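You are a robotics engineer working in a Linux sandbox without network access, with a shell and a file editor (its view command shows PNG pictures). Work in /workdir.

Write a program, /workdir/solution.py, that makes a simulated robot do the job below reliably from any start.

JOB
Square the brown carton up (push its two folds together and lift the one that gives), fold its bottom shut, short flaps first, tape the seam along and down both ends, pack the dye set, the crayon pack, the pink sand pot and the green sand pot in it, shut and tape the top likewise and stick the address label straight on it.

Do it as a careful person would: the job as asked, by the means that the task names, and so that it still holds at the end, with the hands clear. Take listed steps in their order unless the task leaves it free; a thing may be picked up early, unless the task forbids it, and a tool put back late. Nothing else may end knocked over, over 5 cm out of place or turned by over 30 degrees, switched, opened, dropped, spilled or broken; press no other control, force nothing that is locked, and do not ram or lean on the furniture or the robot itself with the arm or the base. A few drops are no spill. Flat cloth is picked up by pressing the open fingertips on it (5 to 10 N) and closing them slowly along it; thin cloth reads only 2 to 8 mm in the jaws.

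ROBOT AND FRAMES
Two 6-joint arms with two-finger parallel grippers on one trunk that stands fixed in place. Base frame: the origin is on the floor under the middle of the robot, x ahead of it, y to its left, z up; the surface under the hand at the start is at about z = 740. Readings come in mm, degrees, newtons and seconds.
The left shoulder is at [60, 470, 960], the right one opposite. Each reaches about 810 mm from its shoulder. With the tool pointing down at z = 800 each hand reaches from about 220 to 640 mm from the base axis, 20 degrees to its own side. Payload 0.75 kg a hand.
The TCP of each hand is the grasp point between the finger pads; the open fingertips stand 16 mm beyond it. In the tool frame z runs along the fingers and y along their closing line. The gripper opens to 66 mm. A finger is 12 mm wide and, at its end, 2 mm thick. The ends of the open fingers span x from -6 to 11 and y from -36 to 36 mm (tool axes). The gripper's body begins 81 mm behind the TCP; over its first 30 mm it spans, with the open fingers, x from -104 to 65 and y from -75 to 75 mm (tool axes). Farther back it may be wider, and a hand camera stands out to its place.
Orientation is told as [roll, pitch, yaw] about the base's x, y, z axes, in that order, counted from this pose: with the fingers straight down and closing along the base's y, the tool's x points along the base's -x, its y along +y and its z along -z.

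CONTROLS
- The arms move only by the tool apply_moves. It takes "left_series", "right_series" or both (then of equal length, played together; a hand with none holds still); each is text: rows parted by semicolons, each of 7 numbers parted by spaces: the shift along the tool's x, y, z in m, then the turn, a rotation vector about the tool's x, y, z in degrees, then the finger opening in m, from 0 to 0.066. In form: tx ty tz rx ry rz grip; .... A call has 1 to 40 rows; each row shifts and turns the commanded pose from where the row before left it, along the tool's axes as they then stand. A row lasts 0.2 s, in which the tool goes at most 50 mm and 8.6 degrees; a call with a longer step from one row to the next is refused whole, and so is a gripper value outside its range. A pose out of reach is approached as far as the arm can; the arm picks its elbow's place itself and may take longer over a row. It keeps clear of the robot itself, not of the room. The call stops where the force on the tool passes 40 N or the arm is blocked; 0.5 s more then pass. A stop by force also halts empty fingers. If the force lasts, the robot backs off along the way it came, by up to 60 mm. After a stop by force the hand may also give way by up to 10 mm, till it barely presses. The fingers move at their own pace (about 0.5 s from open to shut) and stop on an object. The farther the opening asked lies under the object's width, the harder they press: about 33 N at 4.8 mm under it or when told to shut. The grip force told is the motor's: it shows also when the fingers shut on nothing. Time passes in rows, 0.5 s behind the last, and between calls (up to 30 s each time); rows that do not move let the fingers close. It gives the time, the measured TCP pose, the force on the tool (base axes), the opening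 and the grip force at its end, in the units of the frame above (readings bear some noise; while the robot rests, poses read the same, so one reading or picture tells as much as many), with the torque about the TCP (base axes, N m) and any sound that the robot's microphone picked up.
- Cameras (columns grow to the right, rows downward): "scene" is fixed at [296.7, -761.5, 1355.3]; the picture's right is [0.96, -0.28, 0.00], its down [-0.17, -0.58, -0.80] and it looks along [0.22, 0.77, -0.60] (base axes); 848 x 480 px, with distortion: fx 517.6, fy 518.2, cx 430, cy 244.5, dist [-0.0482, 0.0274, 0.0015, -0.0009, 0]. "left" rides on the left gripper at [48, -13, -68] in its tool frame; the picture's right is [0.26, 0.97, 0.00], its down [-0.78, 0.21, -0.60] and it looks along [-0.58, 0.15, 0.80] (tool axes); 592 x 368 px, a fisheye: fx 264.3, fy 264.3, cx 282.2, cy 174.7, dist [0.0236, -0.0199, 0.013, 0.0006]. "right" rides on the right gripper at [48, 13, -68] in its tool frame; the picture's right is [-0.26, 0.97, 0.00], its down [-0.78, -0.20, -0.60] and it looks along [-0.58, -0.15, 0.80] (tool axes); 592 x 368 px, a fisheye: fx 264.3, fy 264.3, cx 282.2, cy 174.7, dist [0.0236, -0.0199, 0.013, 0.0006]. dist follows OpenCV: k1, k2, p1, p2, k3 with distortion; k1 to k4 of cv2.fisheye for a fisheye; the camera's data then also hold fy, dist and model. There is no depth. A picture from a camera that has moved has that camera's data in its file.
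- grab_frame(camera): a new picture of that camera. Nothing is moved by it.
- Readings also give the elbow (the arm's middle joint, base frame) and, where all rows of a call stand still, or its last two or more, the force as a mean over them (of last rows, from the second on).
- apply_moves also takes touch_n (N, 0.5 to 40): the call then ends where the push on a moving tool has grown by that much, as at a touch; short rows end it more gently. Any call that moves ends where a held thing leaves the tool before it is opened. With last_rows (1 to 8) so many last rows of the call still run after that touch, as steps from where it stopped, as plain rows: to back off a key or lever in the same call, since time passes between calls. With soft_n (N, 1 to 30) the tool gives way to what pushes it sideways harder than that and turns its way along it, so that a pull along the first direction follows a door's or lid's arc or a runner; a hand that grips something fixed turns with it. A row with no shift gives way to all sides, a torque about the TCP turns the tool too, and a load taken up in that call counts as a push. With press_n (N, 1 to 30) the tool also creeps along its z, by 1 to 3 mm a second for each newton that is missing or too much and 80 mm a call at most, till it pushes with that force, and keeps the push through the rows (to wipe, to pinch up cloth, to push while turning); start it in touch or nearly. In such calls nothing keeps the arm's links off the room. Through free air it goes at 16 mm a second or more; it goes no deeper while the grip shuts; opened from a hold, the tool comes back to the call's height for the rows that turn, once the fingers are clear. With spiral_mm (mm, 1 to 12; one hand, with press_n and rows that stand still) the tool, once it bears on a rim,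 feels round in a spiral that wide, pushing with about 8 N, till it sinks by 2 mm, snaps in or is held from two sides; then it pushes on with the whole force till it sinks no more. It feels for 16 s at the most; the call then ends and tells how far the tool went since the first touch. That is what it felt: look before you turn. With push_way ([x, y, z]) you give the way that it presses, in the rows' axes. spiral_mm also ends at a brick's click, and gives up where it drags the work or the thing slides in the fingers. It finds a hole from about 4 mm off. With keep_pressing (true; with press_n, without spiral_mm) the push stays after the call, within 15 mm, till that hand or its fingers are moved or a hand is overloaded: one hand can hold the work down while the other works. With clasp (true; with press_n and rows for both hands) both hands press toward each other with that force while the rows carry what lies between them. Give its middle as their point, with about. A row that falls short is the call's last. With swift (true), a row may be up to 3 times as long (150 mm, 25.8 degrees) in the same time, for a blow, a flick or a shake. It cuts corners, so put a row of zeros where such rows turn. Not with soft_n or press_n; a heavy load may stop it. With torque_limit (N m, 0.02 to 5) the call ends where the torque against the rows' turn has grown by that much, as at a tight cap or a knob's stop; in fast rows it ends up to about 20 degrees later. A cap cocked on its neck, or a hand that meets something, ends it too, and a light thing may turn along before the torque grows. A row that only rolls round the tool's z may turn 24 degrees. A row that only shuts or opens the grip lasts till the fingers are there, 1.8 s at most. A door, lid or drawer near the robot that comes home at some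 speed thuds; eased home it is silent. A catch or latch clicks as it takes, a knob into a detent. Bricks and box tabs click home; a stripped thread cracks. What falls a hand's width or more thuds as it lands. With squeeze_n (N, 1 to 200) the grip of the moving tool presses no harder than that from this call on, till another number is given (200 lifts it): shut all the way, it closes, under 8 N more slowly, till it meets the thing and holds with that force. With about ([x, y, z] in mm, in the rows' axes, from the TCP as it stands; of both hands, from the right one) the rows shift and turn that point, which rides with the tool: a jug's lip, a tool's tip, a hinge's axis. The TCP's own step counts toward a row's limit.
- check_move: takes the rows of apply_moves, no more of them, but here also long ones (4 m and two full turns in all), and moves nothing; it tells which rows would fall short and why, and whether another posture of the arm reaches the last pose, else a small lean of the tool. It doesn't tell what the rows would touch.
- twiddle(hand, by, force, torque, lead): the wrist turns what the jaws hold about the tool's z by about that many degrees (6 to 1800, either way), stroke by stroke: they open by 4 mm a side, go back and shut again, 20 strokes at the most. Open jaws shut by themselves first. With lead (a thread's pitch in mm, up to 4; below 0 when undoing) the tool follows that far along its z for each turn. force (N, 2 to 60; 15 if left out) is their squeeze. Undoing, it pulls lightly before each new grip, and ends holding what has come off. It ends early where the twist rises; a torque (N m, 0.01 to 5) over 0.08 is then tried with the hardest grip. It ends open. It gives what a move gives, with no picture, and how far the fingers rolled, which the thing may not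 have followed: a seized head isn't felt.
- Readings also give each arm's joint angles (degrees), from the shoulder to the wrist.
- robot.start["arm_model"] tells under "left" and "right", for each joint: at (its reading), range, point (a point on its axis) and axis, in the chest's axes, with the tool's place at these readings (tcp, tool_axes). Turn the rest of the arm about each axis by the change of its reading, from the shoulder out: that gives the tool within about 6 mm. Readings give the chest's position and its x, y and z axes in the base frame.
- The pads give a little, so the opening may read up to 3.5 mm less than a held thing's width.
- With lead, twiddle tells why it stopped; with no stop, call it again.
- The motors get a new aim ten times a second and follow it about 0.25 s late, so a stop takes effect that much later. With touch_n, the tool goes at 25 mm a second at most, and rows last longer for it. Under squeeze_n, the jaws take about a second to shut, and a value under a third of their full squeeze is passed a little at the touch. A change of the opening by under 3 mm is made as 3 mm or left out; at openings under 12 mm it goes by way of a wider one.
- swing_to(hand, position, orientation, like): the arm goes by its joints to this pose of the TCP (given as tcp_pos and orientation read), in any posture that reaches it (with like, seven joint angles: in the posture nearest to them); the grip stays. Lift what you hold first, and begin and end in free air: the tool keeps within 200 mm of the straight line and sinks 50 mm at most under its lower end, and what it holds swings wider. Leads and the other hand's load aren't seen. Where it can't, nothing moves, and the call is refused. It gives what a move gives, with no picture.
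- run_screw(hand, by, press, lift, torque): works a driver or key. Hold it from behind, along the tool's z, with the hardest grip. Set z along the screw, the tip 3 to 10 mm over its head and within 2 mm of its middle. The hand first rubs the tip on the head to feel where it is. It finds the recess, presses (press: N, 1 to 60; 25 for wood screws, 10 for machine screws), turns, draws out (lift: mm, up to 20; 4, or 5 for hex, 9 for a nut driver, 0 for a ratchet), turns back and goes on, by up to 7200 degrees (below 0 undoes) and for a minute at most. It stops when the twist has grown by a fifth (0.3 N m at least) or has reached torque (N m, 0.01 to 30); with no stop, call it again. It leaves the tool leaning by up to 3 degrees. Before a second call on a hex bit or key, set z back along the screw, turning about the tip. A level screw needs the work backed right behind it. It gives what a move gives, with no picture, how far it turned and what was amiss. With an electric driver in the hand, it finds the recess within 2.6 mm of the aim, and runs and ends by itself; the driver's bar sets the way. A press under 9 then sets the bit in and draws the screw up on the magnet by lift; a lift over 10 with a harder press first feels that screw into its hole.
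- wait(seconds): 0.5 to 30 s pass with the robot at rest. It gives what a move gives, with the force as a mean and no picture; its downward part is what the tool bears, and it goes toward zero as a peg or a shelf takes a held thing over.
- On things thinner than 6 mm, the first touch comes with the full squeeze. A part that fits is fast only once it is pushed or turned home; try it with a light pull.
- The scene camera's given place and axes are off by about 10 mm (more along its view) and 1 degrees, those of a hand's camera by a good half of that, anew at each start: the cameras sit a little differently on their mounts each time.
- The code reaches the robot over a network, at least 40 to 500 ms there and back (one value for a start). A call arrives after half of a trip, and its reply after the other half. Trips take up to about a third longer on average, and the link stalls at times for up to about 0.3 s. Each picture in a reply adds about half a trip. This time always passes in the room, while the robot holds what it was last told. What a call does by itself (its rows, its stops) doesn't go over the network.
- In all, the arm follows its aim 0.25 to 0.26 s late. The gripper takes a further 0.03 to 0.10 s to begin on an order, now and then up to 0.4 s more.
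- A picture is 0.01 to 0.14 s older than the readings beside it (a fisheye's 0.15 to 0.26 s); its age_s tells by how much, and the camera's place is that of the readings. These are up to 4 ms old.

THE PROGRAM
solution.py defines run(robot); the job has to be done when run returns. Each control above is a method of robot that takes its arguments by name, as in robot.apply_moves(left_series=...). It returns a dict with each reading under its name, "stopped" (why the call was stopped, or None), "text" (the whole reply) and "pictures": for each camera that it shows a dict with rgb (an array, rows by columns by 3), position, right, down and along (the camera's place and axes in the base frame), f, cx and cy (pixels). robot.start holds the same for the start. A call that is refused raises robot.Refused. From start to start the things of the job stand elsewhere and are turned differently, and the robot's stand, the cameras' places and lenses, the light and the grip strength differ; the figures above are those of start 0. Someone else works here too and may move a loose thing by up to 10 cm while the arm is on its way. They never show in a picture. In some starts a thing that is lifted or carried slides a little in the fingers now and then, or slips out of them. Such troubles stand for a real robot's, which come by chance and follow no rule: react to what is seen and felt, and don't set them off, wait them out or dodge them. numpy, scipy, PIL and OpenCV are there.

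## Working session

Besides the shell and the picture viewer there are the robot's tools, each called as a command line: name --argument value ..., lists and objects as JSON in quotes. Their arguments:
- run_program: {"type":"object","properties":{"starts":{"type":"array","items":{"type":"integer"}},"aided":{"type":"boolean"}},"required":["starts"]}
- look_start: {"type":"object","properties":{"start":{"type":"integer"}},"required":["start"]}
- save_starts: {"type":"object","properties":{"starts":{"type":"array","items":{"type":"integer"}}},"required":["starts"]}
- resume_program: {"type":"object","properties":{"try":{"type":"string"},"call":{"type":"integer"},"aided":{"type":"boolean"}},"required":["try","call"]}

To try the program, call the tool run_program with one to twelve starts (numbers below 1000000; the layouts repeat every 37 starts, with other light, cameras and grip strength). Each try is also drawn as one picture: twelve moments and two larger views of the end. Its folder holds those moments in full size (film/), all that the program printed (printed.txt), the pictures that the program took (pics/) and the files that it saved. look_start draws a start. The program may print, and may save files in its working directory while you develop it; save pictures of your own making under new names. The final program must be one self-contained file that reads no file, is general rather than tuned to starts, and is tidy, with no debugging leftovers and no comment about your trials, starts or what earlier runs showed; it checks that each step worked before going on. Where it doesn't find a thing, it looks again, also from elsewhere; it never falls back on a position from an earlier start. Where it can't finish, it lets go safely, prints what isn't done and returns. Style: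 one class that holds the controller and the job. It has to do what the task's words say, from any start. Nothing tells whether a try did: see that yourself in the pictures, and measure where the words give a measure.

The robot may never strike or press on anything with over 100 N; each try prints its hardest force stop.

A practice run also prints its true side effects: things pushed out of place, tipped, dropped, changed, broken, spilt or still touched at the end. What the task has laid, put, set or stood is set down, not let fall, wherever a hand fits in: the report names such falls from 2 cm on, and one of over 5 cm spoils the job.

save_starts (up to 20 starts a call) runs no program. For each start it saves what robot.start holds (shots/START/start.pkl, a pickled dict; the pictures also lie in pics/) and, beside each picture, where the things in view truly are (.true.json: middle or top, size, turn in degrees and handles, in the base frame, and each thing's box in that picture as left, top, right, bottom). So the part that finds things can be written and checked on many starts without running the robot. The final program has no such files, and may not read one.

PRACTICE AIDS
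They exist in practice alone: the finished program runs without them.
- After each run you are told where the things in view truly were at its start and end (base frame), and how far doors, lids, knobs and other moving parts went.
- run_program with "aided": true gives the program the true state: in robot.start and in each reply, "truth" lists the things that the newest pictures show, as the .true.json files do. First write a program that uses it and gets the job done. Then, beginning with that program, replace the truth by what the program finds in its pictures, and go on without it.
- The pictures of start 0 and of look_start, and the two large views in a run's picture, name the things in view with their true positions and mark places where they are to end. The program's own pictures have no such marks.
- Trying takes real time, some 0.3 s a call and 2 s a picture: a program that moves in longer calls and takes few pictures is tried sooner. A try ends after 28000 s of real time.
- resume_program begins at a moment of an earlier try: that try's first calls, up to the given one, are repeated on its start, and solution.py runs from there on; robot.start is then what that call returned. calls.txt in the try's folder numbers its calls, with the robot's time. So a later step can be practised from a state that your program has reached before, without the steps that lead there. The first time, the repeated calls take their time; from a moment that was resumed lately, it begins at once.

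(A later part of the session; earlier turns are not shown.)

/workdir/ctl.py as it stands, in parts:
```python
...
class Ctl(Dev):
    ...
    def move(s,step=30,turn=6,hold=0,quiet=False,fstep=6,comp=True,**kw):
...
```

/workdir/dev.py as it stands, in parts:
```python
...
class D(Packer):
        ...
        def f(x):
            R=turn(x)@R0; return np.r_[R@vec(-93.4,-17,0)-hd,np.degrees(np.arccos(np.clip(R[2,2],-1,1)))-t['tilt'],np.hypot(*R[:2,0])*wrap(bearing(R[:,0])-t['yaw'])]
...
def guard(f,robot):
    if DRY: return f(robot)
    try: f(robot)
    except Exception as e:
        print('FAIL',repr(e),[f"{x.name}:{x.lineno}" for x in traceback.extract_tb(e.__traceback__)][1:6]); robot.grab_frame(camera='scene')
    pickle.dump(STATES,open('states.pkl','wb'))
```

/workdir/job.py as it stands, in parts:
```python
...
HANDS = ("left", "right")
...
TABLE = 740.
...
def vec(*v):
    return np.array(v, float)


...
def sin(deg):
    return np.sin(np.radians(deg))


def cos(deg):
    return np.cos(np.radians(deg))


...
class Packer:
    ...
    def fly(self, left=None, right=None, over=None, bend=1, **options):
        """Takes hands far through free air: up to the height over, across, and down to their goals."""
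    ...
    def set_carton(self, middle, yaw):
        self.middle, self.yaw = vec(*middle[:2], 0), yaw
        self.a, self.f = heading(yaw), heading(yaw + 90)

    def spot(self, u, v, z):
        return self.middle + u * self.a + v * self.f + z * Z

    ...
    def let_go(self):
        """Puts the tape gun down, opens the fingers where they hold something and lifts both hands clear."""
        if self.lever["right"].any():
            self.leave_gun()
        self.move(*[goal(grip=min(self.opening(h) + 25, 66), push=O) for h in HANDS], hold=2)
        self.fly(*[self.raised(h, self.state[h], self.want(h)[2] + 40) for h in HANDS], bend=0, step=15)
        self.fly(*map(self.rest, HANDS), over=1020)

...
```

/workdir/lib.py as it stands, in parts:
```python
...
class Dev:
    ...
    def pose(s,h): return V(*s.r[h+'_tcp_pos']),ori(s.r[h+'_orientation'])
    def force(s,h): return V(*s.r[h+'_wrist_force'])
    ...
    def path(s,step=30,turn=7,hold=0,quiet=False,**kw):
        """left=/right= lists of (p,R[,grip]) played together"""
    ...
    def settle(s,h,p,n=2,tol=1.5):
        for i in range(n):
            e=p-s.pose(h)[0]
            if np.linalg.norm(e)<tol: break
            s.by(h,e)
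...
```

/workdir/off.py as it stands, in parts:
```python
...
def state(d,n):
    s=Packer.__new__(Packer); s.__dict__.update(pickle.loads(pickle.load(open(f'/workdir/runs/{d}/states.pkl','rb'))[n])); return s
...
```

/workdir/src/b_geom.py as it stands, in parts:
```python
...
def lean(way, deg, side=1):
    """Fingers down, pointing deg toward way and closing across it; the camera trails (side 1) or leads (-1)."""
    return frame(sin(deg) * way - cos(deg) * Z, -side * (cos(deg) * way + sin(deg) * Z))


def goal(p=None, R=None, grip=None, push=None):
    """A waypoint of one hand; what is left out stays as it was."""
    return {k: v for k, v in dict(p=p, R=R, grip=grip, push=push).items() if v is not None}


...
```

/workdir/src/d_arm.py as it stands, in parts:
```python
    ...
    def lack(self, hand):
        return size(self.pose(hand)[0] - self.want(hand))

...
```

```bash
cd /workdir && grep -n "PLACE\|STATION\|STEP\|CARTON lying" runs/092_start261/log.txt | cut -c1-170 | head -30; grep -n "square_up" runs/092_start261/log.txt | head -60 | cut -c1-190
```

```text
1:STEP 0 finding the things call 0 wall 0 cpu 0
10:STEP 1 making room call 27 wall 117 cpu 9
11:PLACE [ 426. -276. -110.] -> [ 440. -180.  -83.]
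12:STATION [350. -20.   0.] 20 -20
83:STEP 2 squaring the carton up call 94 wall 402 cpu 17
86:   CARTON lying guess [ 451.7 -205.5 -110. ] seen [ 454.7 -202.5 -109.     4. ] err [-0.3 -5.5  1. ] share 0.88 430,-268,746 y-110 t0 
94:   CARTON lying guess [ 430.9 -105.6  -83. ] seen [ 455.4 -113.6  -93.     3. ] err [ 0.4 -5.6  0. ] share 0.88 451,-183,746 y-93 t0 
102:   CARTON lying guess [ 430.9 -105.6  -83. ] seen [ 439.9 -106.6  -85.     3. ] err [ 3.9 -5.6 -2. ] share 0.88 445,-176,746 y-83 t0 
114:   CARTON lying guess [ 439.9 -106.6  -85. ] seen [419.9 -80.1 -92.5   6. ] err [-5.1 -4.1 -0.5] share 0.87 422,-151,746 y-92 t0 
122:   CARTON lying guess [ 430.9 -105.6  -83. ] seen [ 438.9 -103.6  -84.     3.5] err [ 0.9 -6.6 -1. ] share 0.88 448,-172,746 y-83 t0 
134:   CARTON lying guess [ 438.9 -103.6  -84. ] seen [410.4 -62.6 -99.5   1.5] err [1.4 1.4 0.5] share 0.87 396,-138,746 y-100 t0 
142:   CARTON lying guess [ 430.9 -105.6  -83. ] seen [ 436.4 -108.6  -85.     3.5] err [ 4.4 -4.6 -2. ] share 0.87 442,-178,746 y-83 t0 
154:   CARTON lying guess [ 436.4 -108.6  -85. ] seen [414.4 -64.6 -97.    4. ] err [-3.6  0.4  0. ] share 0.88 408,-139,746 y-97 t0 
162:   CARTON lying guess [ 430.9 -105.6  -83. ] seen [ 439.4 -106.1  -85.     3.5] err [ 1.4 -5.1 -1. ] share 0.88 446,-176,746 y-84 t0 
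175:   CARTON lying guess [ 439.4 -106.1  -85. ] seen [422.4 -76.1 -92.8   3.5] err [-1.6 -3.1  0.2] share 0.88 420,-148,746 y-93 t0 
183:   CARTON lying guess [ 430.9 -105.6  -83. ] seen [ 439.4 -103.1  -85.     3.5] err [ 2.4 -4.1 -1. ] share 0.88 445,-174,746 y-84 t0 
196:   CARTON lying guess [ 439.4 -103.1  -85. ] seen [ 402.9  -66.1 -101.     6.5] err [-8.1 -4.1  0. ] share 0.87 396,-136,746 y-101 t0 
214:   CARTON lying guess [ 402.9  -66.1 -101. ] seen [ 441.9 -100.1  -84.     3. ] err [ 0.9 -4.1 -1. ] share 0.86 450,-170,746 y-83 t0 
227:   CARTON lying guess [ 441.9 -100.1  -84. ] seen [408.4 -69.1 -98.5   5. ] err [-4.6 -3.1 -0.5] share 0.87 402,-140,746 y-98 t0 
235:   CARTON lying guess [ 430.9 -105.6  -83. ] seen [ 441.9 -103.6  -86.5    5. ] err [ 3.9 -5.6 -3.5] share 0.87 447,-172,746 y-83 t0 
252:   CARTON lying guess [ 441.9 -103.6  -86.5] seen [ 444.4 -113.6  -86.2   50. ] err [ 0.4 -6.6 -0.2] share 0.89 448,-156,801 y-86 t0 lw50
263:STEP 3 folding the bottom call 294 wall 1207 cpu 23
321:STEP 4 taping the bottom call 351 wall 1543 cpu 24
423:STEP 5 packing call 456 wall 2202 cpu 28
503:STEP 6 folding the top call 536 wall 2591 cpu 31
547:STEP 7 taping the top call 579 wall 2966 cpu 32
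661:STEP 8 putting the tape gun back call 696 wall 3893 cpu 35
665:STEP 9 sticking the label on call 699 wall 3906 cpu 35
103:[117|271] square_up:812 l 389,11,881 e -1,1,1 g66 F4 r 390,-370,880 e 0,0,-0 g66 F4  
104:[118|274] square_up:812 l 430,14,794 e 0,1,-1 g66 F3 r 461,-377,793 e -2,1,-2 g66 F3  
105:[119|276] square_up:814 l 431,11,757 e 1,0,1 g66 F5 r 463,-375,757 e -1,0,-1 g66 F5  
106:[120|278] square_up:816 l 431,9,747 e 1,-1,6 g66 F17 r 465,-375,748 e 2,-1,6 g66 F19  
107:[121|281] square_up:825 l 428,11,746 e -1,4,-1 g66 F15 r 460,-359,749 e -3,6,1 g66 F19   | 444,-172,747 y-85 t0 
108:[122|283] square_up:831 r 460,-358,773 e -2,1,1 g66 F20   | 444,-171,759 y-85 t4 
109:[123|286] square_up:833 l 429,11,747 e -1,4,1 g66 F9 r 462,-351,817 e 1,-9,1 g66 F14   | 443,-168,780 y-85 t11 
110:[124|288] square_up:834 l 431,11,750 e 1,4,3 g66 F12 r 467,-338,857 e 9,-28,2 g66 F17   | 442,-160,800 y-86 t17 
111:[125|290] square_up:840 l 424,54,949 e -1,2,3 g66 F5 r 465,-394,966 e 0,-1,-0 g66 F5   | 436,-154,784 y-92 t0 
123:[139|318] square_up:812 l 388,10,882 e -2,-0,2 g66 F3 r 391,-369,880 e 1,1,-0 g66 F4  
124:[140|321] square_up:812 l 425,18,796 e -2,2,1 g66 F2 r 467,-373,795 e -1,1,-0 g66 F2  
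125:[141|323] square_up:814 l 426,15,757 e -1,1,1 g66 F7 r 468,-372,758 e 1,-0,0 g66 F6  
126:[142|325] square_up:816 l 427,13,746 e 1,0,5 g66 F14 r 469,-372,748 e 2,-1,6 g66 F19  
127:[143|328] square_up:825 l 426,14,746 e -0,4,0 g66 F17 r 463,-356,749 e -3,6,1 g66 F18   | 447,-168,746 y-83 t0 
128:[144|330] square_up:831 r 463,-354,772 e -2,2,0 g66 F20   | 446,-168,758 y-84 t4 
129:[145|333] square_up:833 l 427,13,748 e 0,3,2 g66 F9 r 467,-348,815 e 3,-9,-0 g66 F13   | 444,-164,780 y-84 t10 
130:[146|335] square_up:834 l 427,12,749 e 0,3,3 g66 F9 r 470,-336,855 e 9,-30,-1 g66 F16   | 444,-158,799 y-84 t17 
131:[147|338] square_up:840 l 419,57,948 e -3,1,2 g66 F4 r 469,-389,965 e 1,-1,-0 g66 F3   | 430,-146,784 y-100 t0 
143:[161|366] square_up:812 l 387,10,882 e -3,-1,2 g66 F3 r 391,-370,878 e 1,-0,-2 g66 F4  
144:[162|369] square_up:812 l 423,13,795 e -2,2,0 g66 F3 r 459,-380,794 e -1,-1,-1 g66 F3  
145:[163|371] square_up:814 l 425,9,758 e -1,1,2 g66 F5 r 461,-379,758 e 1,-1,-0 g66 F5  
146:[164|373] square_up:816 l 426,8,746 e -0,0,5 g66 F12 r 462,-378,748 e 2,-1,6 g66 F22  
147:[165|376] square_up:825 l 424,8,746 e -3,3,0 g66 F16 r 456,-362,749 e -3,6,1 g66 F18   | 445,-174,747 y-84 t0 
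148:[166|378] square_up:831 r 456,-361,773 e -2,1,1 g66 F21   | 445,-174,759 y-85 t4 
149:[167|381] square_up:833 l 425,7,748 e -1,2,2 g66 F12 r 459,-354,816 e 2,-10,0 g66 F13   | 443,-170,780 y-85 t10 
150:[168|383] square_up:834 l 425,8,748 e -2,3,2 g66 F10 r 464,-342,857 e 10,-31,1 g66 F16   | 442,-165,800 y-85 t17 
151:[169|385] square_up:840 l 419,53,949 e -3,2,3 g66 F3 r 462,-394,965 e 0,0,-1 g66 F3   | 433,-150,784 y-97 t0 
163:[183|413] square_up:812 l 387,11,882 e -3,1,2 g66 F4 r 390,-370,879 e 0,-1,-1 g66 F3  
164:[184|416] square_up:812 l 427,14,795 e -2,0,0 g66 F2 r 462,-377,794 e -1,0,-1 g66 F3  
165:[185|418] square_up:814 l 428,10,759 e -1,-1,3 g66 F4 r 465,-376,757 e 2,-1,-1 g66 F5  
166:[186|420] square_up:815 l 429,12,754 e -0,0,-2 g66 F7  
167:[187|422] square_up:816 l 431,11,746 e 2,0,5 g65 F20 r 465,-376,748 e 3,-2,6 g66 F19  
168:[188|424] square_up:825 l 428,10,747 e -1,3,0 g66 F19 r 460,-360,748 e -2,5,0 g66 F18   | 445,-172,746 y-84 t0 
169:[189|426] square_up:831 r 460,-358,772 e -2,0,0 g66 F20   | 446,-172,758 y-84 t4 
170:[190|429] square_up:833 l 429,10,747 e -1,2,1 g66 F13 r 462,-352,816 e 2,-10,1 g66 F13   | 443,-168,780 y-85 t11 
171:[191|431] square_up:834 l 429,11,747 e -0,3,1 g66 F13 r 468,-340,857 e 11,-32,1 g66 F17   | 442,-163,800 y-86 t17 
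172:[192|434] square_up:840 l 425,55,945 e -0,1,-1 g66 F5 r 465,-392,966 e 1,-1,-0 g66 F3   | 436,-153,784 y-93 t0 
184:[206|461] square_up:812 l 388,11,883 e -2,1,3 g66 F4 r 391,-370,879 e 1,-0,-1 g66 F4  
185:[207|464] square_up:812 l 425,17,793 e -4,1,-2 g66 F3 r 463,-374,794 e -1,-0,-1 g66 F3  
186:[208|466] square_up:814 l 426,14,757 e -3,-0,1 g66 F7 r 464,-372,758 e 1,-0,-0 g66 F6  
187:[209|468] square_up:815 l 430,14,756 e 0,-0,-0 g66 F4  
188:[210|470] square_up:816 l 432,13,746 e 2,-0,5 g66 F18 r 466,-372,748 e 3,-1,6 g66 F20  
189:[211|472] square_up:825 l 427,11,747 e -2,0,1 g66 F19 r 461,-358,749 e -1,4,1 g66 F18   | 442,-172,747 y-85 t0 
190:[212|475] square_up:831 r 461,-356,774 e -1,-0,1 g66 F20   | 444,-170,759 y-85 t4 
191:[213|477] square_up:833 l 429,11,748 e -1,0,2 g66 F11 r 463,-350,816 e 3,-11,0 g66 F13   | 444,-166,780 y-85 t11 
192:[214|480] square_up:834 l 429,12,749 e -0,1,2 g66 F13 r 471,-338,857 e 13,-32,1 g66 F18   | 443,-160,800 y-85 t17 
193:[215|482] square_up:840 l 424,56,949 e -1,-0,2 g66 F3 r 465,-389,965 e 1,-0,-1 g66 F4   | 430,-146,784 y-101 t0 
215:[243|533] square_up:812 l 336,49,881 e -3,-2,1 g66 F3 r 340,-329,878 e 2,-0,-2 g66 F3  
216:[244|537] square_up:812 l 426,19,795 e -3,-0,-0 g66 F2 r 470,-372,794 e -0,-2,-1 g66 F2  
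217:[245|538] square_up:814 l 427,18,757 e -3,0,1 g66 F6 r 472,-370,758 e 2,-1,-0 g66 F4  
218:[246|540] square_up:815 l 428,16,755 e -2,-2,-1 g66 F7  
219:[247|542] square_up:816 l 431,15,746 e 1,-1,5 g66 F14 r 473,-369,748 e 3,-1,6 g66 F20  
220:[248|544] square_up:825 l 430,15,747 e -0,2,1 g66 F16 r 468,-354,749 e -1,4,1 g66 F19   | 448,-168,746 y-84 t0 
221:[249|547] square_up:831 r 468,-353,772 e 0,-1,0 g66 F20   | 448,-166,758 y-84 t4 
222:[250|550] square_up:833 l 430,15,748 e 0,1,1 g66 F9 r 469,-346,815 e 2,-10,-1 g66 F14   | 444,-164,780 y-85 t10 
223:[251|552] square_up:834 l 430,15,748 e 0,2,2 g66 F12 r 475,-334,858 e 12,-32,2 g66 F17   | 445,-157,800 y-85 t17 
224:[252|554] square_up:840 l 424,60,948 e -2,1,2 g66 F4 r 472,-387,965 e 0,-2,-1 g66 F4   | 432,-146,784 y-98 t0 
236:[266|582] square_up:812 l 386,10,881 e -4,-0,1 g66 F4 r 392,-370,879 e 2,-0,-1 g66 F4  
237:[267|586] square_up:812 l 432,18,794 e -3,1,-1 g66 F2 r 457,-376,794 e -1,-0,-1 g66 F2  
238:[268|587] square_up:814 l 432,15,756 e -3,0,-0 g66 F6 r 461,-374,757 e 3,-1,-1 g66 F4  
```

```bash
cd /workdir && sed -n 238,252p runs/092_start261/log.txt | cut -c1-150; for d in runs/092_start26[024579] runs/092_start27[23] runs/092_start283 runs/092_start255; do echo "== $d"; grep "square_up:8\(16\|25\|31\|33\|34\)" $d/log.txt | cut -c1-130; done
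```

```text
[268|587] square_up:814 l 432,15,756 e -3,0,-0 g66 F6 r 461,-374,757 e 3,-1,-1 g66 F4  
[269|589] square_up:815 l 433,13,757 e -2,-1,1 g66 F8 r 456,-373,756 e -2,0,-2 g66 F6  
[270|591] square_up:816 l 436,10,748 e 2,-3,7 g66 F13 r 459,-373,748 e 1,-1,6 g66 F19   | 447,-174,746 y-83 t0 
[271|593] square_up:825 l 434,11,748 e -1,1,-0 g66 F15 r 454,-359,749 e -3,4,1 g66 F21   | 452,-170,746 y-87 t0 
[272|596] square_up:831 r 454,-355,774 e -3,2,2 g66 F20   | 452,-168,759 y-87 t0 lw12
[273|598] square_up:833 l 435,9,751 e 0,-1,3 g66 F5 r 454,-339,817 e -2,1,1 g66 F9   | 452,-160,780 y-87 t0 lw29
[274|600] square_up:834 l 435,9,752 e 1,-2,4 g66 F7 r 454,-310,856 e -0,-3,1 g66 F6   | 452,-146,800 y-86 t0 lw49
[275|603] square_up:836 l 434,-4,772 e -1,-9,13 g66 F10   | 452,-142,801 y-86 t0 lw50
[276|607] square_up:837 l 437,8,776 e 2,-5,17 g66 F4 r 444,-189,892 e -4,8,2 g66 F6   | 443,-94,816 y-87 t0 lw105
[277|618] square_up:838   | 444,-96,816 y-87 t0 lw107
[278|622] square_up:839 r 458,-370,817 e -1,0,1 g66 F5   | 448,-156,801 y-86 t0 lw50
[279|624] square_up:840 l 432,58,950 e -0,2,2 g66 F4 r 458,-389,965 e -1,1,-1 g66 F3  
[280|626] look_at:746 l 430,56,953 e -2,-0,6 g66 F7 r 460,-390,968 e 1,0,2 g66 F3  
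[281|630] look_at:746 l 393,22,919 e -3,-0,-1 g66 F3 r 396,-359,918 e 1,-0,-2 g66 F6  
   CARTON lying guess [ 441.9 -103.6  -86.5] seen [ 444.4 -113.6  -86.2   50. ] err [ 0.4 -6.6 -0.2] share 0.89 448,-156,801 y-86 t0 lw50
== runs/092_start260
[101|200] square_up:816 l 439,69,744 e 1,-1,3 g66 F9 r 440,-317,745 e 1,-1,3 g66 F17  
[102|202] square_up:825 l 439,69,744 e 0,2,0 g66 F17 r 437,-303,746 e -1,4,0 g66 F19   | 436,-122,746 y-91 t0 
[103|204] square_up:831 r 438,-300,771 e -1,0,1 g66 F19   | 436,-120,758 y-91 t0 lw11
[104|206] square_up:833 l 439,70,744 e 0,3,-0 g66 F9 r 440,-283,815 e 1,1,2 g66 F7   | 436,-112,782 y-91 t1 lw30
[105|208] square_up:834 l 439,69,744 e 0,2,0 g66 F7 r 441,-252,855 e 3,-2,1 g66 F6   | 436,-98,802 y-91 t1 lw50
== runs/092_start262
[107|184] square_up:816 l 416,13,744 e 2,-0,3 g66 F17 r 426,-373,745 e 2,-0,3 g66 F17  
[108|186] square_up:825 l 418,13,744 e 4,3,0 g66 F26 r 422,-361,746 e -2,3,1 g66 F20   | 420,-172,746 y-88 t0 
[109|188] square_up:831 r 423,-358,772 e -1,-0,3 g66 F20   | 420,-170,760 y-88 t0 lw12
[110|190] square_up:833 l 419,13,744 e 5,3,-0 g66 F16 r 424,-342,815 e 0,-1,1 g66 F10   | 420,-162,782 y-88 t1 lw30
[111|192] square_up:834 l 419,14,744 e 5,4,-0 g66 F10 r 426,-309,856 e 3,-2,3 g66 F8   | 420,-146,802 y-88 t1 lw51
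== runs/092_start264
[94|181] square_up:816 l 452,93,744 e 1,-0,3 g66 F11 r 437,-293,745 e 0,-0,3 g66 F20  
[95|184] square_up:825 l 451,93,744 e 1,3,-0 g66 F20 r 438,-280,748 e 1,4,2 g66 F18   | 447,-92,746 y-91 t0 
[96|186] square_up:831 r 416,-234,774 e -22,43,5 g66 F6   | 430,-139,746 y-86 t0 
[114|216] square_up:816 l 447,90,744 e 1,-1,3 g66 F10 r 440,-296,745 e 1,-0,3 g66 F19  
[115|218] square_up:825 l 446,90,744 e 0,3,-0 g66 F18 r 440,-283,747 e 0,4,2 g66 F16   | 446,-95,747 y-90 t0 
[116|220] square_up:831 r 440,-279,772 e 1,2,2 g66 F19   | 446,-93,760 y-90 t0 lw12
[117|222] square_up:833 l 447,90,744 e 1,2,0 g66 F9 r 442,-264,815 e 2,-1,2 g66 F8   | 445,-86,782 y-91 t1 lw30
[118|224] square_up:834 l 447,89,744 e 1,2,-0 g66 F8 r 442,-233,855 e 2,-3,2 g66 F6   | 445,-71,802 y-91 t1 lw50
== runs/092_start265
[94|185] square_up:816 l 442,50,745 e 2,0,4 g66 F12 r 447,-336,744 e 1,-0,2 g66 F8  
[95|187] square_up:825 l 441,50,744 e 2,3,-0 g66 F17 r 442,-322,745 e -4,5,1 g66 F18   | 442,-138,746 y-90 t0 
[96|189] square_up:831 r 443,-319,770 e -3,2,2 g66 F20   | 442,-136,759 y-90 t0 lw12
[97|191] square_up:833 l 441,50,744 e 1,3,-0 g66 F9 r 443,-303,813 e -2,1,1 g66 F7   | 441,-128,782 y-90 t1 lw30
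[98|193] square_up:834 l 441,50,744 e 1,3,-1 g66 F7 r 447,-271,855 e 2,-0,3 g66 F5   | 441,-112,802 y-90 t1 lw51
== runs/092_start267
[99|185] square_up:816 l 420,47,744 e 1,-0,3 g66 F14 r 462,-337,745 e 0,-1,3 g66 F11  
[100|187] square_up:825 l 420,48,744 e 1,3,-0 g66 F21 r 459,-325,746 e -3,2,1 g66 F20   | 436,-136,746 y-83 t0 
[101|190] square_up:831 r 460,-321,771 e -0,-1,2 g66 F21   | 436,-133,759 y-83 t0 lw12
[102|192] square_up:833 l 419,48,743 e 0,3,-1 g66 F12 r 458,-306,814 e -0,-2,1 g66 F10   | 434,-126,782 y-83 t1 lw30
[103|194] square_up:834 l 419,47,744 e -0,2,-1 g65 F10 r 458,-276,854 e 3,-5,1 g66 F7   | 432,-112,802 y-83 t1 lw50
== runs/092_start269
[108|185] square_up:816 l 364,8,745 e 1,-3,4 g66 F9 r 405,-374,746 e 2,-0,4 g66 F18  
[109|187] square_up:825 l 364,9,744 e 1,1,-1 g66 F16 r 402,-363,747 e -1,1,1 g66 F21   | 387,-176,746 y-84 t0 
[110|189] square_up:831 r 403,-359,772 e 1,-1,2 g66 F20   | 387,-174,760 y-83 t0 lw12
[111|191] square_up:833 l 365,10,744 e 2,2,-1 g66 F10 r 401,-343,815 e 1,-2,1 g66 F10   | 386,-166,782 y-84 t1 lw30
[112|193] square_up:834 l 365,10,744 e 1,2,-1 g66 F8 r 399,-312,855 e 2,-4,2 g66 F7   | 384,-151,802 y-84 t1 lw50
== runs/092_start272
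[85|152] square_up:816 l 399,28,744 e 1,-2,3 g66 F7 r 357,-354,745 e 0,-0,3 g66 F18  
[86|154] square_up:825 l 398,28,743 e 1,1,-1 g66 F17 r 358,-341,746 e -0,4,1 g66 F19   | 382,-156,746 y-96 t0 
[87|156] square_up:831 r 358,-338,770 e -1,1,1 g66 F19   | 382,-154,759 y-96 t0 lw12
[88|159] square_up:833 l 398,30,743 e 1,3,-1 g66 F11 r 361,-321,815 e 1,1,2 g66 F8   | 383,-145,782 y-96 t1 lw30
[89|160] square_up:834 l 399,29,744 e 2,2,-0 g66 F10 r 365,-291,854 e 1,-2,2 g66 F6   | 384,-130,802 y-96 t1 lw50
== runs/092_start273
[99|173] square_up:816 l 437,7,745 e 2,1,4 g66 F12 r 461,-380,746 e 0,-0,4 g66 F19  
[100|176] square_up:825 l 438,8,745 e 2,5,0 g66 F21 r 457,-364,748 e -3,6,1 g66 F20   | 449,-174,746 y-86 t0 
[101|178] square_up:831 r 458,-362,774 e -2,3,3 g66 F20   | 448,-173,760 y-86 t0 lw12
[102|180] square_up:833 l 439,8,746 e 3,5,0 g66 F15 r 458,-346,816 e -1,1,2 g66 F10   | 448,-166,781 y-86 t0 lw30
[103|182] square_up:834 l 439,7,747 e 3,4,2 g66 F10 r 458,-315,856 e 1,-1,2 g66 F6   | 448,-151,800 y-86 t0 lw49
== runs/092_start283
[118|212] square_up:816 l 383,7,744 e 1,-1,3 g66 F17 r 428,-377,746 e 2,-1,4 g66 F15  
[119|214] square_up:825 l 384,7,744 e 1,2,-0 g66 F24 r 423,-362,747 e -1,5,1 g66 F19   | 404,-182,746 y-83 t0 
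[120|216] square_up:831 r 424,-357,774 e 0,3,4 g66 F19   | 404,-179,760 y-83 t0 lw12
[121|218] square_up:833 l 383,6,744 e 1,1,-0 g66 F10 r 423,-343,816 e 1,1,2 g66 F10   | 402,-172,782 y-84 t1 lw31
[122|220] square_up:834 l 384,6,744 e 1,1,-0 g66 F7 r 418,-313,854 e -0,-3,0 g66 F6   | 402,-158,802 y-84 t1 lw50
== runs/092_start255
[107|196] square_up:816 l 390,11,744 e -0,1,3 g65 F16 r 453,-371,747 e 1,-1,5 g66 F18  
[108|198] square_up:825 l 392,11,744 e 1,3,0 g66 F26 r 449,-358,749 e -2,4,1 g66 F21   | 413,-173,746 y-80 t0 
[109|201] square_up:831 r 451,-355,774 e 1,1,3 g66 F20   | 412,-172,760 y-80 t0 lw12
[110|203] square_up:833 l 392,10,744 e 1,3,0 g66 F15 r 448,-338,818 e 1,1,3 g66 F11   | 411,-164,783 y-80 t1 lw31
[111|205] square_up:834 l 393,10,744 e 2,2,-0 g66 F7 r 444,-309,856 e 2,-3,1 g66 F9   | 409,-150,802 y-80 t1 lw50
```

```bash
cd /workdir && cat > xsq.py <<'E'
import sys; sys.path.insert(0,'/workdir')
from dev import *
def trial(s,ll,rl,down=10,top=30):
    t=s.T['brown carton']; s.set_carton(vec(*t['centre'])+s.gauge0,t['yaw'])
    a, near, far = s.a, s.spot(-110, 0, TABLE), s.spot(260, 0, TABLE); s.verbose=0
    s.move(goal(near - 14 * a + 40 * Z, lean(a, ll), 66), goal(far + 14 * a + 40 * Z, lean(-a, rl), 66))
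    s.move(goal(near - 10 * a + 16 * Z), goal(far + 12 * a + 18 * Z), step=12); s.settle(*HANDS, tolerance=2.5)
    s.move(goal(near - 9 * a + Z), goal(far + 11 * a + 2 * Z), step=4)
    near[2],far[2]=(s.pose(h)[0][2] for h in HANDS); s.state["right"]["way"] = np.zeros(6)
    s.move([goal(near - 4 * a, push=-down * Z), goal(push=4 * a - down * Z)],[goal(far, push=-2 * Z), goal(push=-10 * a - 2 * Z)], step=4)
    s.go('right',goal(far + 150 * ((cos(12) - 1) * a + sin(12) * Z) - 3 * a - 7 * Z,push=-10*a),step=4)
    out=[]
    for F in range(10,top+1,3):
        s.move(goal(push=(F-6)*a-down*Z),goal(push=-F*a),hold=1)
        t=s.T['brown carton']; w=s.T['brown carton left wall']['now']
        out.append('%d:w%.1f t%.1f(%.0f/%.0f)'%(F,w,t['tilt'],s.force('left')@a,s.force('right')@a))
        if w>9 or s.lack('right')>22: break
    print('VAR',ll,rl,down,'z %.0f %.0f'%(near[2],far[2]),'gapL %.1f'%((s.pose('left')[0]-vec(*t['centre'])-s.gauge0)@a+110),*out)
    s.move(goal(push=2*a-down*Z),goal(push=-6*a)); s.go('right',goal(far+2*Z,push=-4*a),step=5)
    s.move([goal(near-12*a+3*Z,push=O),goal(near-14*a+40*Z)],[goal(far+14*a+3*Z,push=O),goal(far+14*a+40*Z)],step=10)
def go(robot,st,V):
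    s=D(robot,st); s.gauge0=vec(0,-3,0)
    s.set_carton(vec(*s.T['brown carton']['centre']),s.T['brown carton']['yaw']); a=s.a
    s.fly(goal(s.spot(-125,0,800),lean(a,30),66),goal(s.spot(275,0,800),lean(-a,42),66),over=880)
    for v in V:
        try: trial(s,*v)
        except RuntimeError as e: print('VAR',v,'ERR',e); s.let_go(); s.fly(goal(s.spot(-125,0,800),lean(a,30),66),goal(s.spot(275,0,800),lean(-a,42),66),over=880)
E
cat > solution.py <<'E'
import sys; sys.path.insert(0,'/workdir')
from xsq import *
def run(robot): guard(lambda r: go(r,('092_start261',116),[(30,42),(18,42),(40,42),(30,32),(30,50),(30,42,4),(30,42)]),robot)
E
sed -n 114,118p runs/092_start261/calls.txt; grep -n "look_at" runs/092_start260/log.txt | head -6 | cut -c1-60; grep -m1 "square_up" runs/092_start260/log.txt | cut -c1-40
```

```text
114 267.9 s apply_moves
115 268.4 s grab_frame
116 269.2 s grab_frame
117 270.9 s apply_moves
118 274.3 s apply_moves
74:[85|168] look_at:746 l 289,388,866 e -1,-0,1 g62 F4 r 399
75:[86|172] look_at:746 l 360,-36,849 e 1,-2,2 g66 F8 r 358,
82:[94|188] look_at:746 l 437,30,833 e 2,1,3 g66 F4 r 445,-2
83:[95|191] look_at:746 l 390,70,850 e 0,0,1 g66 F8 r 389,-3
98:[111|232] look_at:746 l 438,112,946 e -0,-1,2 g66 F4 r 43
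99:[112|235] look_at:746 l 388,78,921 e -1,-0,2 g66 F7 r 387
[98|193] square_up:812 l 392,70,882 e 2,
```

resume_program --try "092_start261" --call 116 --aided true

```text
start 261: the program ran to its end; ended at 428 s after 85 calls; force stops 0; side effects: none; picture: runs/093_start261/film.png
truly, at the start (base frame, mm): brown carton middle [455.0, -197.0, 742.0], turned -110.0 degrees; dye set middle [570.0, -16.0, 756.0], turned 3.0 degrees; brown carton inside top [415.0, -183.0, 818.0], turned -110.0 degrees; crayon pack middle [441.0, 72.0, 751.0], turned 169.0 degrees; sand pot middle [358.0, 229.0, 759.0], turned -61.0 degrees; sand pot middle [319.0, 110.0, 759.0], turned -34.0 degrees; address label middle [555.0, 90.0, 815.0], turned -90.0 degrees; brown carton back bottom flap middle [324.0, -309.0, 751.0], turned to 0.0 degrees (shut 90.0, open 0.0); brown carton front bottom flap middle [374.0, -168.0, 742.0], turned to 0.0 degrees (shut 90.0, open 0.0); brown carton left bottom flap middle [389.0, -136.0, 748.0], turned to 0.0 degrees (shut 90.0, open 0.0); brown carton back wall middle [405.0, -338.0, 751.0], turned to 178.0 degrees (shut 90.0, open 0.0); brown carton left wall middle [467.0, -164.0, 748.0], turned to 2.0 degrees (shut 90.0, open 0.0); brown carton right bottom flap middle [315.0, -344.0, 744.0], turned to -0.0 degrees (shut 90.0, open 0.0); brown carton right wall middle [393.0, -371.0, 744.0], turned to 2.0 degrees (shut 90.0, open 0.0); brown carton back top flap middle [486.0, -367.0, 751.0], turned to 0.0 degrees (shut 90.0, open 0.0); brown carton front top flap middle [536.0, -226.0, 742.0], turned to 0.0 degrees (shut 90.0, open 0.0)
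truly, at the end (base frame, mm): brown carton middle [407.0, -75.0, 742.0], turned -88.0 degrees; dye set middle [626.0, 242.0, 756.0], turned 158.0 degrees; brown carton inside top [365.0, -76.0, 818.0], turned -88.0 degrees; crayon pack middle [485.0, 260.0, 751.0], turned 154.0 degrees; sand pot middle [366.0, 337.0, 759.0], turned 86.0 degrees; sand pot middle [546.0, 339.0, 759.0], turned 81.0 degrees; address label middle [555.0, 90.0, 815.0], turned -90.0 degrees; brown carton left wall middle [405.0, -40.0, 748.0], turned to 2.0 degrees (shut 90.0, open 0.0); brown carton right wall middle [413.0, -260.0, 744.0], turned to 2.0 degrees (shut 90.0, open 0.0); brown carton left bottom flap middle [323.0, -43.0, 748.0], turned to -0.0 degrees (shut 90.0, open 0.0); brown carton left top flap middle [488.0, -37.0, 748.0], turned to 0.2 degrees (shut 90.0, open 0.0); brown carton right top flap middle [496.0, -257.0, 744.0], turned to -0.0 degrees (shut 90.0, open 0.0); brown carton right bottom flap middle [331.0, -263.0, 744.0], turned to -0.0 degrees (shut 90.0, open 0.0); brown carton back wall middle [412.0, -225.0, 751.0], turned to 178.0 degrees (shut 90.0, open 0.0); brown carton front bottom flap middle [320.0, -78.0, 742.0], turned to 0.0 degrees (shut 90.0, open 0.0); brown carton front top flap middle [493.0, -72.0, 742.0], turned to 0.1 degrees (shut 90.0, open 0.0)
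truly, parts that move: brown carton back bottom flap turns from 90 (shut) to 0 (open) degrees: 0 at the start, 0 to 0.1 on the way, 0.1 at the end; brown carton front bottom flap turns from 90 (shut) to 0 (open) degrees: 0 at the start, 0 to 0.1 on the way, 0 at the end; brown carton left bottom flap turns from 90 (shut) to 0 (open) degrees: 0 at the start, 0 to 0 on the way, -0 at the end; brown carton back wall turns from 90 (shut) to 0 (open) degrees: 178 at the start, 167.6 to 178 on the way, 178 at the end; brown carton left wall turns from 90 (shut) to 0 (open) degrees: 2 at the start, 2 to 12.4 on the way, 2 at the end; brown carton right bottom flap turns from 90 (shut) to 0 (open) degrees: -0 at the start, -0.1 to -0 on the way, -0 at the end; brown carton right wall turns from 90 (shut) to 0 (open) degrees: 2 at the start, 2 to 12.4 on the way, 2 at the end; brown carton back top flap turns from 90 (shut) to 0 (open) degrees: 0 at the start, 0 to 0.1 on the way, 0.1 at the end
```

```bash
cd /workdir; cat runs/093_start261/log.txt | cut -c1-260
```

```text
[117|271] <lambda>:3 l 390,11,882 e -0,0,2 g66 F3 r 390,-369,879 e 0,1,-1 g66 F4  
[118|274] <lambda>:3 l 421,25,799 e 1,2,-1 g66 F4 r 468,-374,798 e -2,0,-2 g66 F3  
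VAR 30 42 10 z 746 748 gapL -2.2 10:w2.0 t4.0(-10/10) 13:w2.0 t4.0(-15/14) 16:w2.0 t4.0(-18/16) 19:w2.0 t4.0(-18/19) 22:w12.4 t0.0(-23/20)
VAR 18 42 10 z 744 748 gapL -2.9 10:w4.3 t3.0(-16/10) 13:w11.1 t0.0(-23/13)
VAR 40 42 10 z 747 748 gapL -2.9 10:w3.4 t3.0(-7/10) 13:w10.7 t0.0(-9/11)
VAR 30 32 10 z 746 746 gapL -3.1 10:w2.0 t3.0(-12/10) 13:w2.0 t3.0(-10/14) 16:w2.0 t3.0(-17/16) 19:w2.0 t4.0(-19/19) 22:w11.2 t0.0(-19/21)
VAR 30 50 10 z 746 748 gapL -2.5 10:w2.0 t0.0(-4/0)
VAR 30 42 4 z 746 748 gapL -0.5 10:w2.0 t3.0(-11/10) 13:w2.0 t4.0(-10/12) 16:w2.0 t4.0(-17/15) 19:w2.0 t4.0(-16/19) 22:w2.0 t4.0(-23/23) 25:w11.6 t0.0(-25/24)
VAR 30 42 10 z 746 748 gapL -2.6 10:w2.0 t3.0(-8/10) 13:w2.0 t3.0(-10/13) 16:w2.0 t4.0(-15/14) 19:w11.3 t0.0(-22/17)
```

```bash
cd /workdir; cat > solution.py <<'E'
import sys; sys.path.insert(0,'/workdir')
from xsq import *
def run(robot): guard(lambda r: go(r,('092_start260',97),[(30,42),(16,42),(23,42),(37,42),(42,42),(47,42)]),robot)
E
```

```text
(no output)
```

resume_program --try "092_start260" --call 97 --aided true

```text
start 260: the program ran to its end; ended at 344 s after 92 calls; force stops 0; side effects: none; picture: runs/094_start260/film.png
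truly, at the start (base frame, mm): brown carton middle [412.0, -152.0, 742.0], turned -95.0 degrees; dye set middle [480.0, 259.0, 756.0], turned 137.0 degrees; brown carton inside top [370.0, -149.0, 818.0], turned -95.0 degrees; crayon pack middle [339.0, 110.0, 751.0], turned -112.0 degrees; sand pot middle [483.0, 127.0, 759.0], turned 9.0 degrees; sand pot middle [347.0, 278.0, 759.0], turned 121.0 degrees; address label middle [601.0, 114.0, 815.0], turned -89.0 degrees; brown carton left bottom flap middle [333.0, -111.0, 748.0], turned to 0.0 degrees (shut 90.0, open 0.0); brown carton front bottom flap middle [326.0, -145.0, 742.0], turned to 0.0 degrees (shut 90.0, open 0.0); brown carton left wall middle [415.0, -117.0, 748.0], turned to 2.0 degrees (shut 90.0, open 0.0); brown carton left top flap middle [497.0, -124.0, 748.0], turned to 0.0 degrees (shut 90.0, open 0.0); brown carton front top flap middle [498.0, -159.0, 742.0], turned to 0.0 degrees (shut 90.0, open 0.0); brown carton back bottom flap middle [314.0, -295.0, 751.0], turned to 0.0 degrees (shut 90.0, open 0.0); brown carton back wall middle [400.0, -302.0, 751.0], turned to 178.0 degrees (shut 90.0, open 0.0); brown carton right bottom flap middle [315.0, -330.0, 744.0], turned to -0.0 degrees (shut 90.0, open 0.0); brown carton right wall middle [397.0, -337.0, 744.0], turned to 2.0 degrees (shut 90.0, open 0.0)
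truly, at the end (base frame, mm): brown carton middle [434.0, -57.0, 742.0], turned -93.0 degrees; dye set middle [494.0, 263.0, 756.0], turned 155.0 degrees; brown carton inside top [392.0, -55.0, 818.0], turned -93.0 degrees; crayon pack middle [530.0, 365.0, 751.0], turned -12.0 degrees; sand pot middle [293.0, 386.0, 759.0], turned -41.0 degrees; sand pot middle [371.0, 343.0, 759.0], turned -81.0 degrees; address label middle [601.0, 114.0, 815.0], turned -89.0 degrees; brown carton left wall middle [436.0, -22.0, 748.0], turned to 2.0 degrees (shut 90.0, open 0.0); brown carton right wall middle [423.0, -242.0, 744.0], turned to 2.0 degrees (shut 90.0, open 0.0); brown carton left top flap middle [518.0, -27.0, 748.0], turned to 0.0 degrees (shut 90.0, open 0.0); brown carton left bottom flap middle [353.0, -17.0, 748.0], turned to 0.0 degrees (shut 90.0, open 0.0); brown carton right bottom flap middle [341.0, -237.0, 744.0], turned to -0.1 degrees (shut 90.0, open 0.0); brown carton right top flap middle [505.0, -247.0, 744.0], turned to -0.0 degrees (shut 90.0, open 0.0); brown carton back wall middle [425.0, -207.0, 751.0], turned to 178.0 degrees (shut 90.0, open 0.0); brown carton front top flap middle [520.0, -62.0, 742.0], turned to 0.0 degrees (shut 90.0, open 0.0); brown carton front bottom flap middle [347.0, -52.0, 742.0], turned to 0.0 degrees (shut 90.0, open 0.0)
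truly, parts that move: brown carton left bottom flap turns from 90 (shut) to 0 (open) degrees: 0 at the start, 0 to 0 on the way, 0 at the end; brown carton front bottom flap turns from 90 (shut) to 0 (open) degrees: 0 at the start, 0 to 0 on the way, 0 at the end; brown carton left wall turns from 90 (shut) to 0 (open) degrees: 2 at the start, 2 to 11.9 on the way, 2 at the end; brown carton left top flap turns from 90 (shut) to 0 (open) degrees: 0 at the start, 0 to 0.1 on the way, 0 at the end; brown carton front top flap turns from 90 (shut) to 0 (open) degrees: 0 at the start, 0 to 0 on the way, 0 at the end; brown carton back bottom flap turns from 90 (shut) to 0 (open) degrees: 0 at the start, 0 to 0.2 on the way, 0.2 at the end; brown carton back wall turns from 90 (shut) to 0 (open) degrees: 178 at the start, 168.1 to 178 on the way, 178 at the end; brown carton right bottom flap turns from 90 (shut) to 0 (open) degrees: -0 at the start, -0.1 to -0 on the way, -0.1 at the end
```

```bash
cd /workdir; cat runs/094_start260/log.txt | cut -c1-260
```

```text
[98|193] <lambda>:3 l 392,70,882 e 2,0,2 g66 F5 r 390,-309,880 e 0,1,-0 g66 F4  
[99|196] <lambda>:3 l 440,73,801 e 0,1,1 g66 F2 r 432,-328,801 e 0,-0,1 g66 F3  
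VAR 30 42 10 z 746 746 gapL -6.3 10:w2.0 t3.0(-9/8) 13:w2.0 t4.0(-11/13) 16:w2.1 t4.0(-16/16) 19:w11.5 t0.0(-17/16)
[123|232] trial:14 l 440,62,747 e 2,3,1 g66 F5 r 428,-306,773 e -4,3,3 g66 F2 stopped in row 2 (right hand): the arm was blocked (hand on something outside); the commanded pose is now the measured one  | 434,-126,759 y-92 t4 
VAR (16, 42) ERR stopped in row 2 (right hand): the arm was blocked (hand on something outside); the commanded pose is now the measured one
[143|267] trial:14 l 444,63,746 e 4,4,1 g66 F6 r 424,-306,773 e -3,2,3 g66 F2 stopped in row 2 (right hand): the arm was blocked (hand on something outside); the commanded pose is now the measured one  | 432,-127,759 y-93 t3 lw5
VAR (23, 42) ERR stopped in row 2 (right hand): the arm was blocked (hand on something outside); the commanded pose is now the measured one
VAR 37 42 10 z 746 746 gapL -7.9 10:w2.0 t4.0(-8/8) 13:w2.0 t4.0(-9/13) 16:w2.0 t4.0(-13/14) 19:w2.1 t4.0(-16/17) 22:w11.7 t0.0(-19/19)
VAR 42 42 10 z 746 746 gapL -8.6 10:w2.0 t4.0(-6/8) 13:w2.0 t4.0(-10/11) 16:w2.0 t4.0(-10/14) 19:w11.9 t0.0(-14/16)
VAR 47 42 10 z 746 745 gapL -7.2 10:w2.0 t4.0(-8/8) 13:w2.0 t4.0(-11/11) 16:w2.0 t4.0(-13/14) 19:w2.0 t4.0(-17/17) 22:w11.9 t0.0(-19/19)
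```

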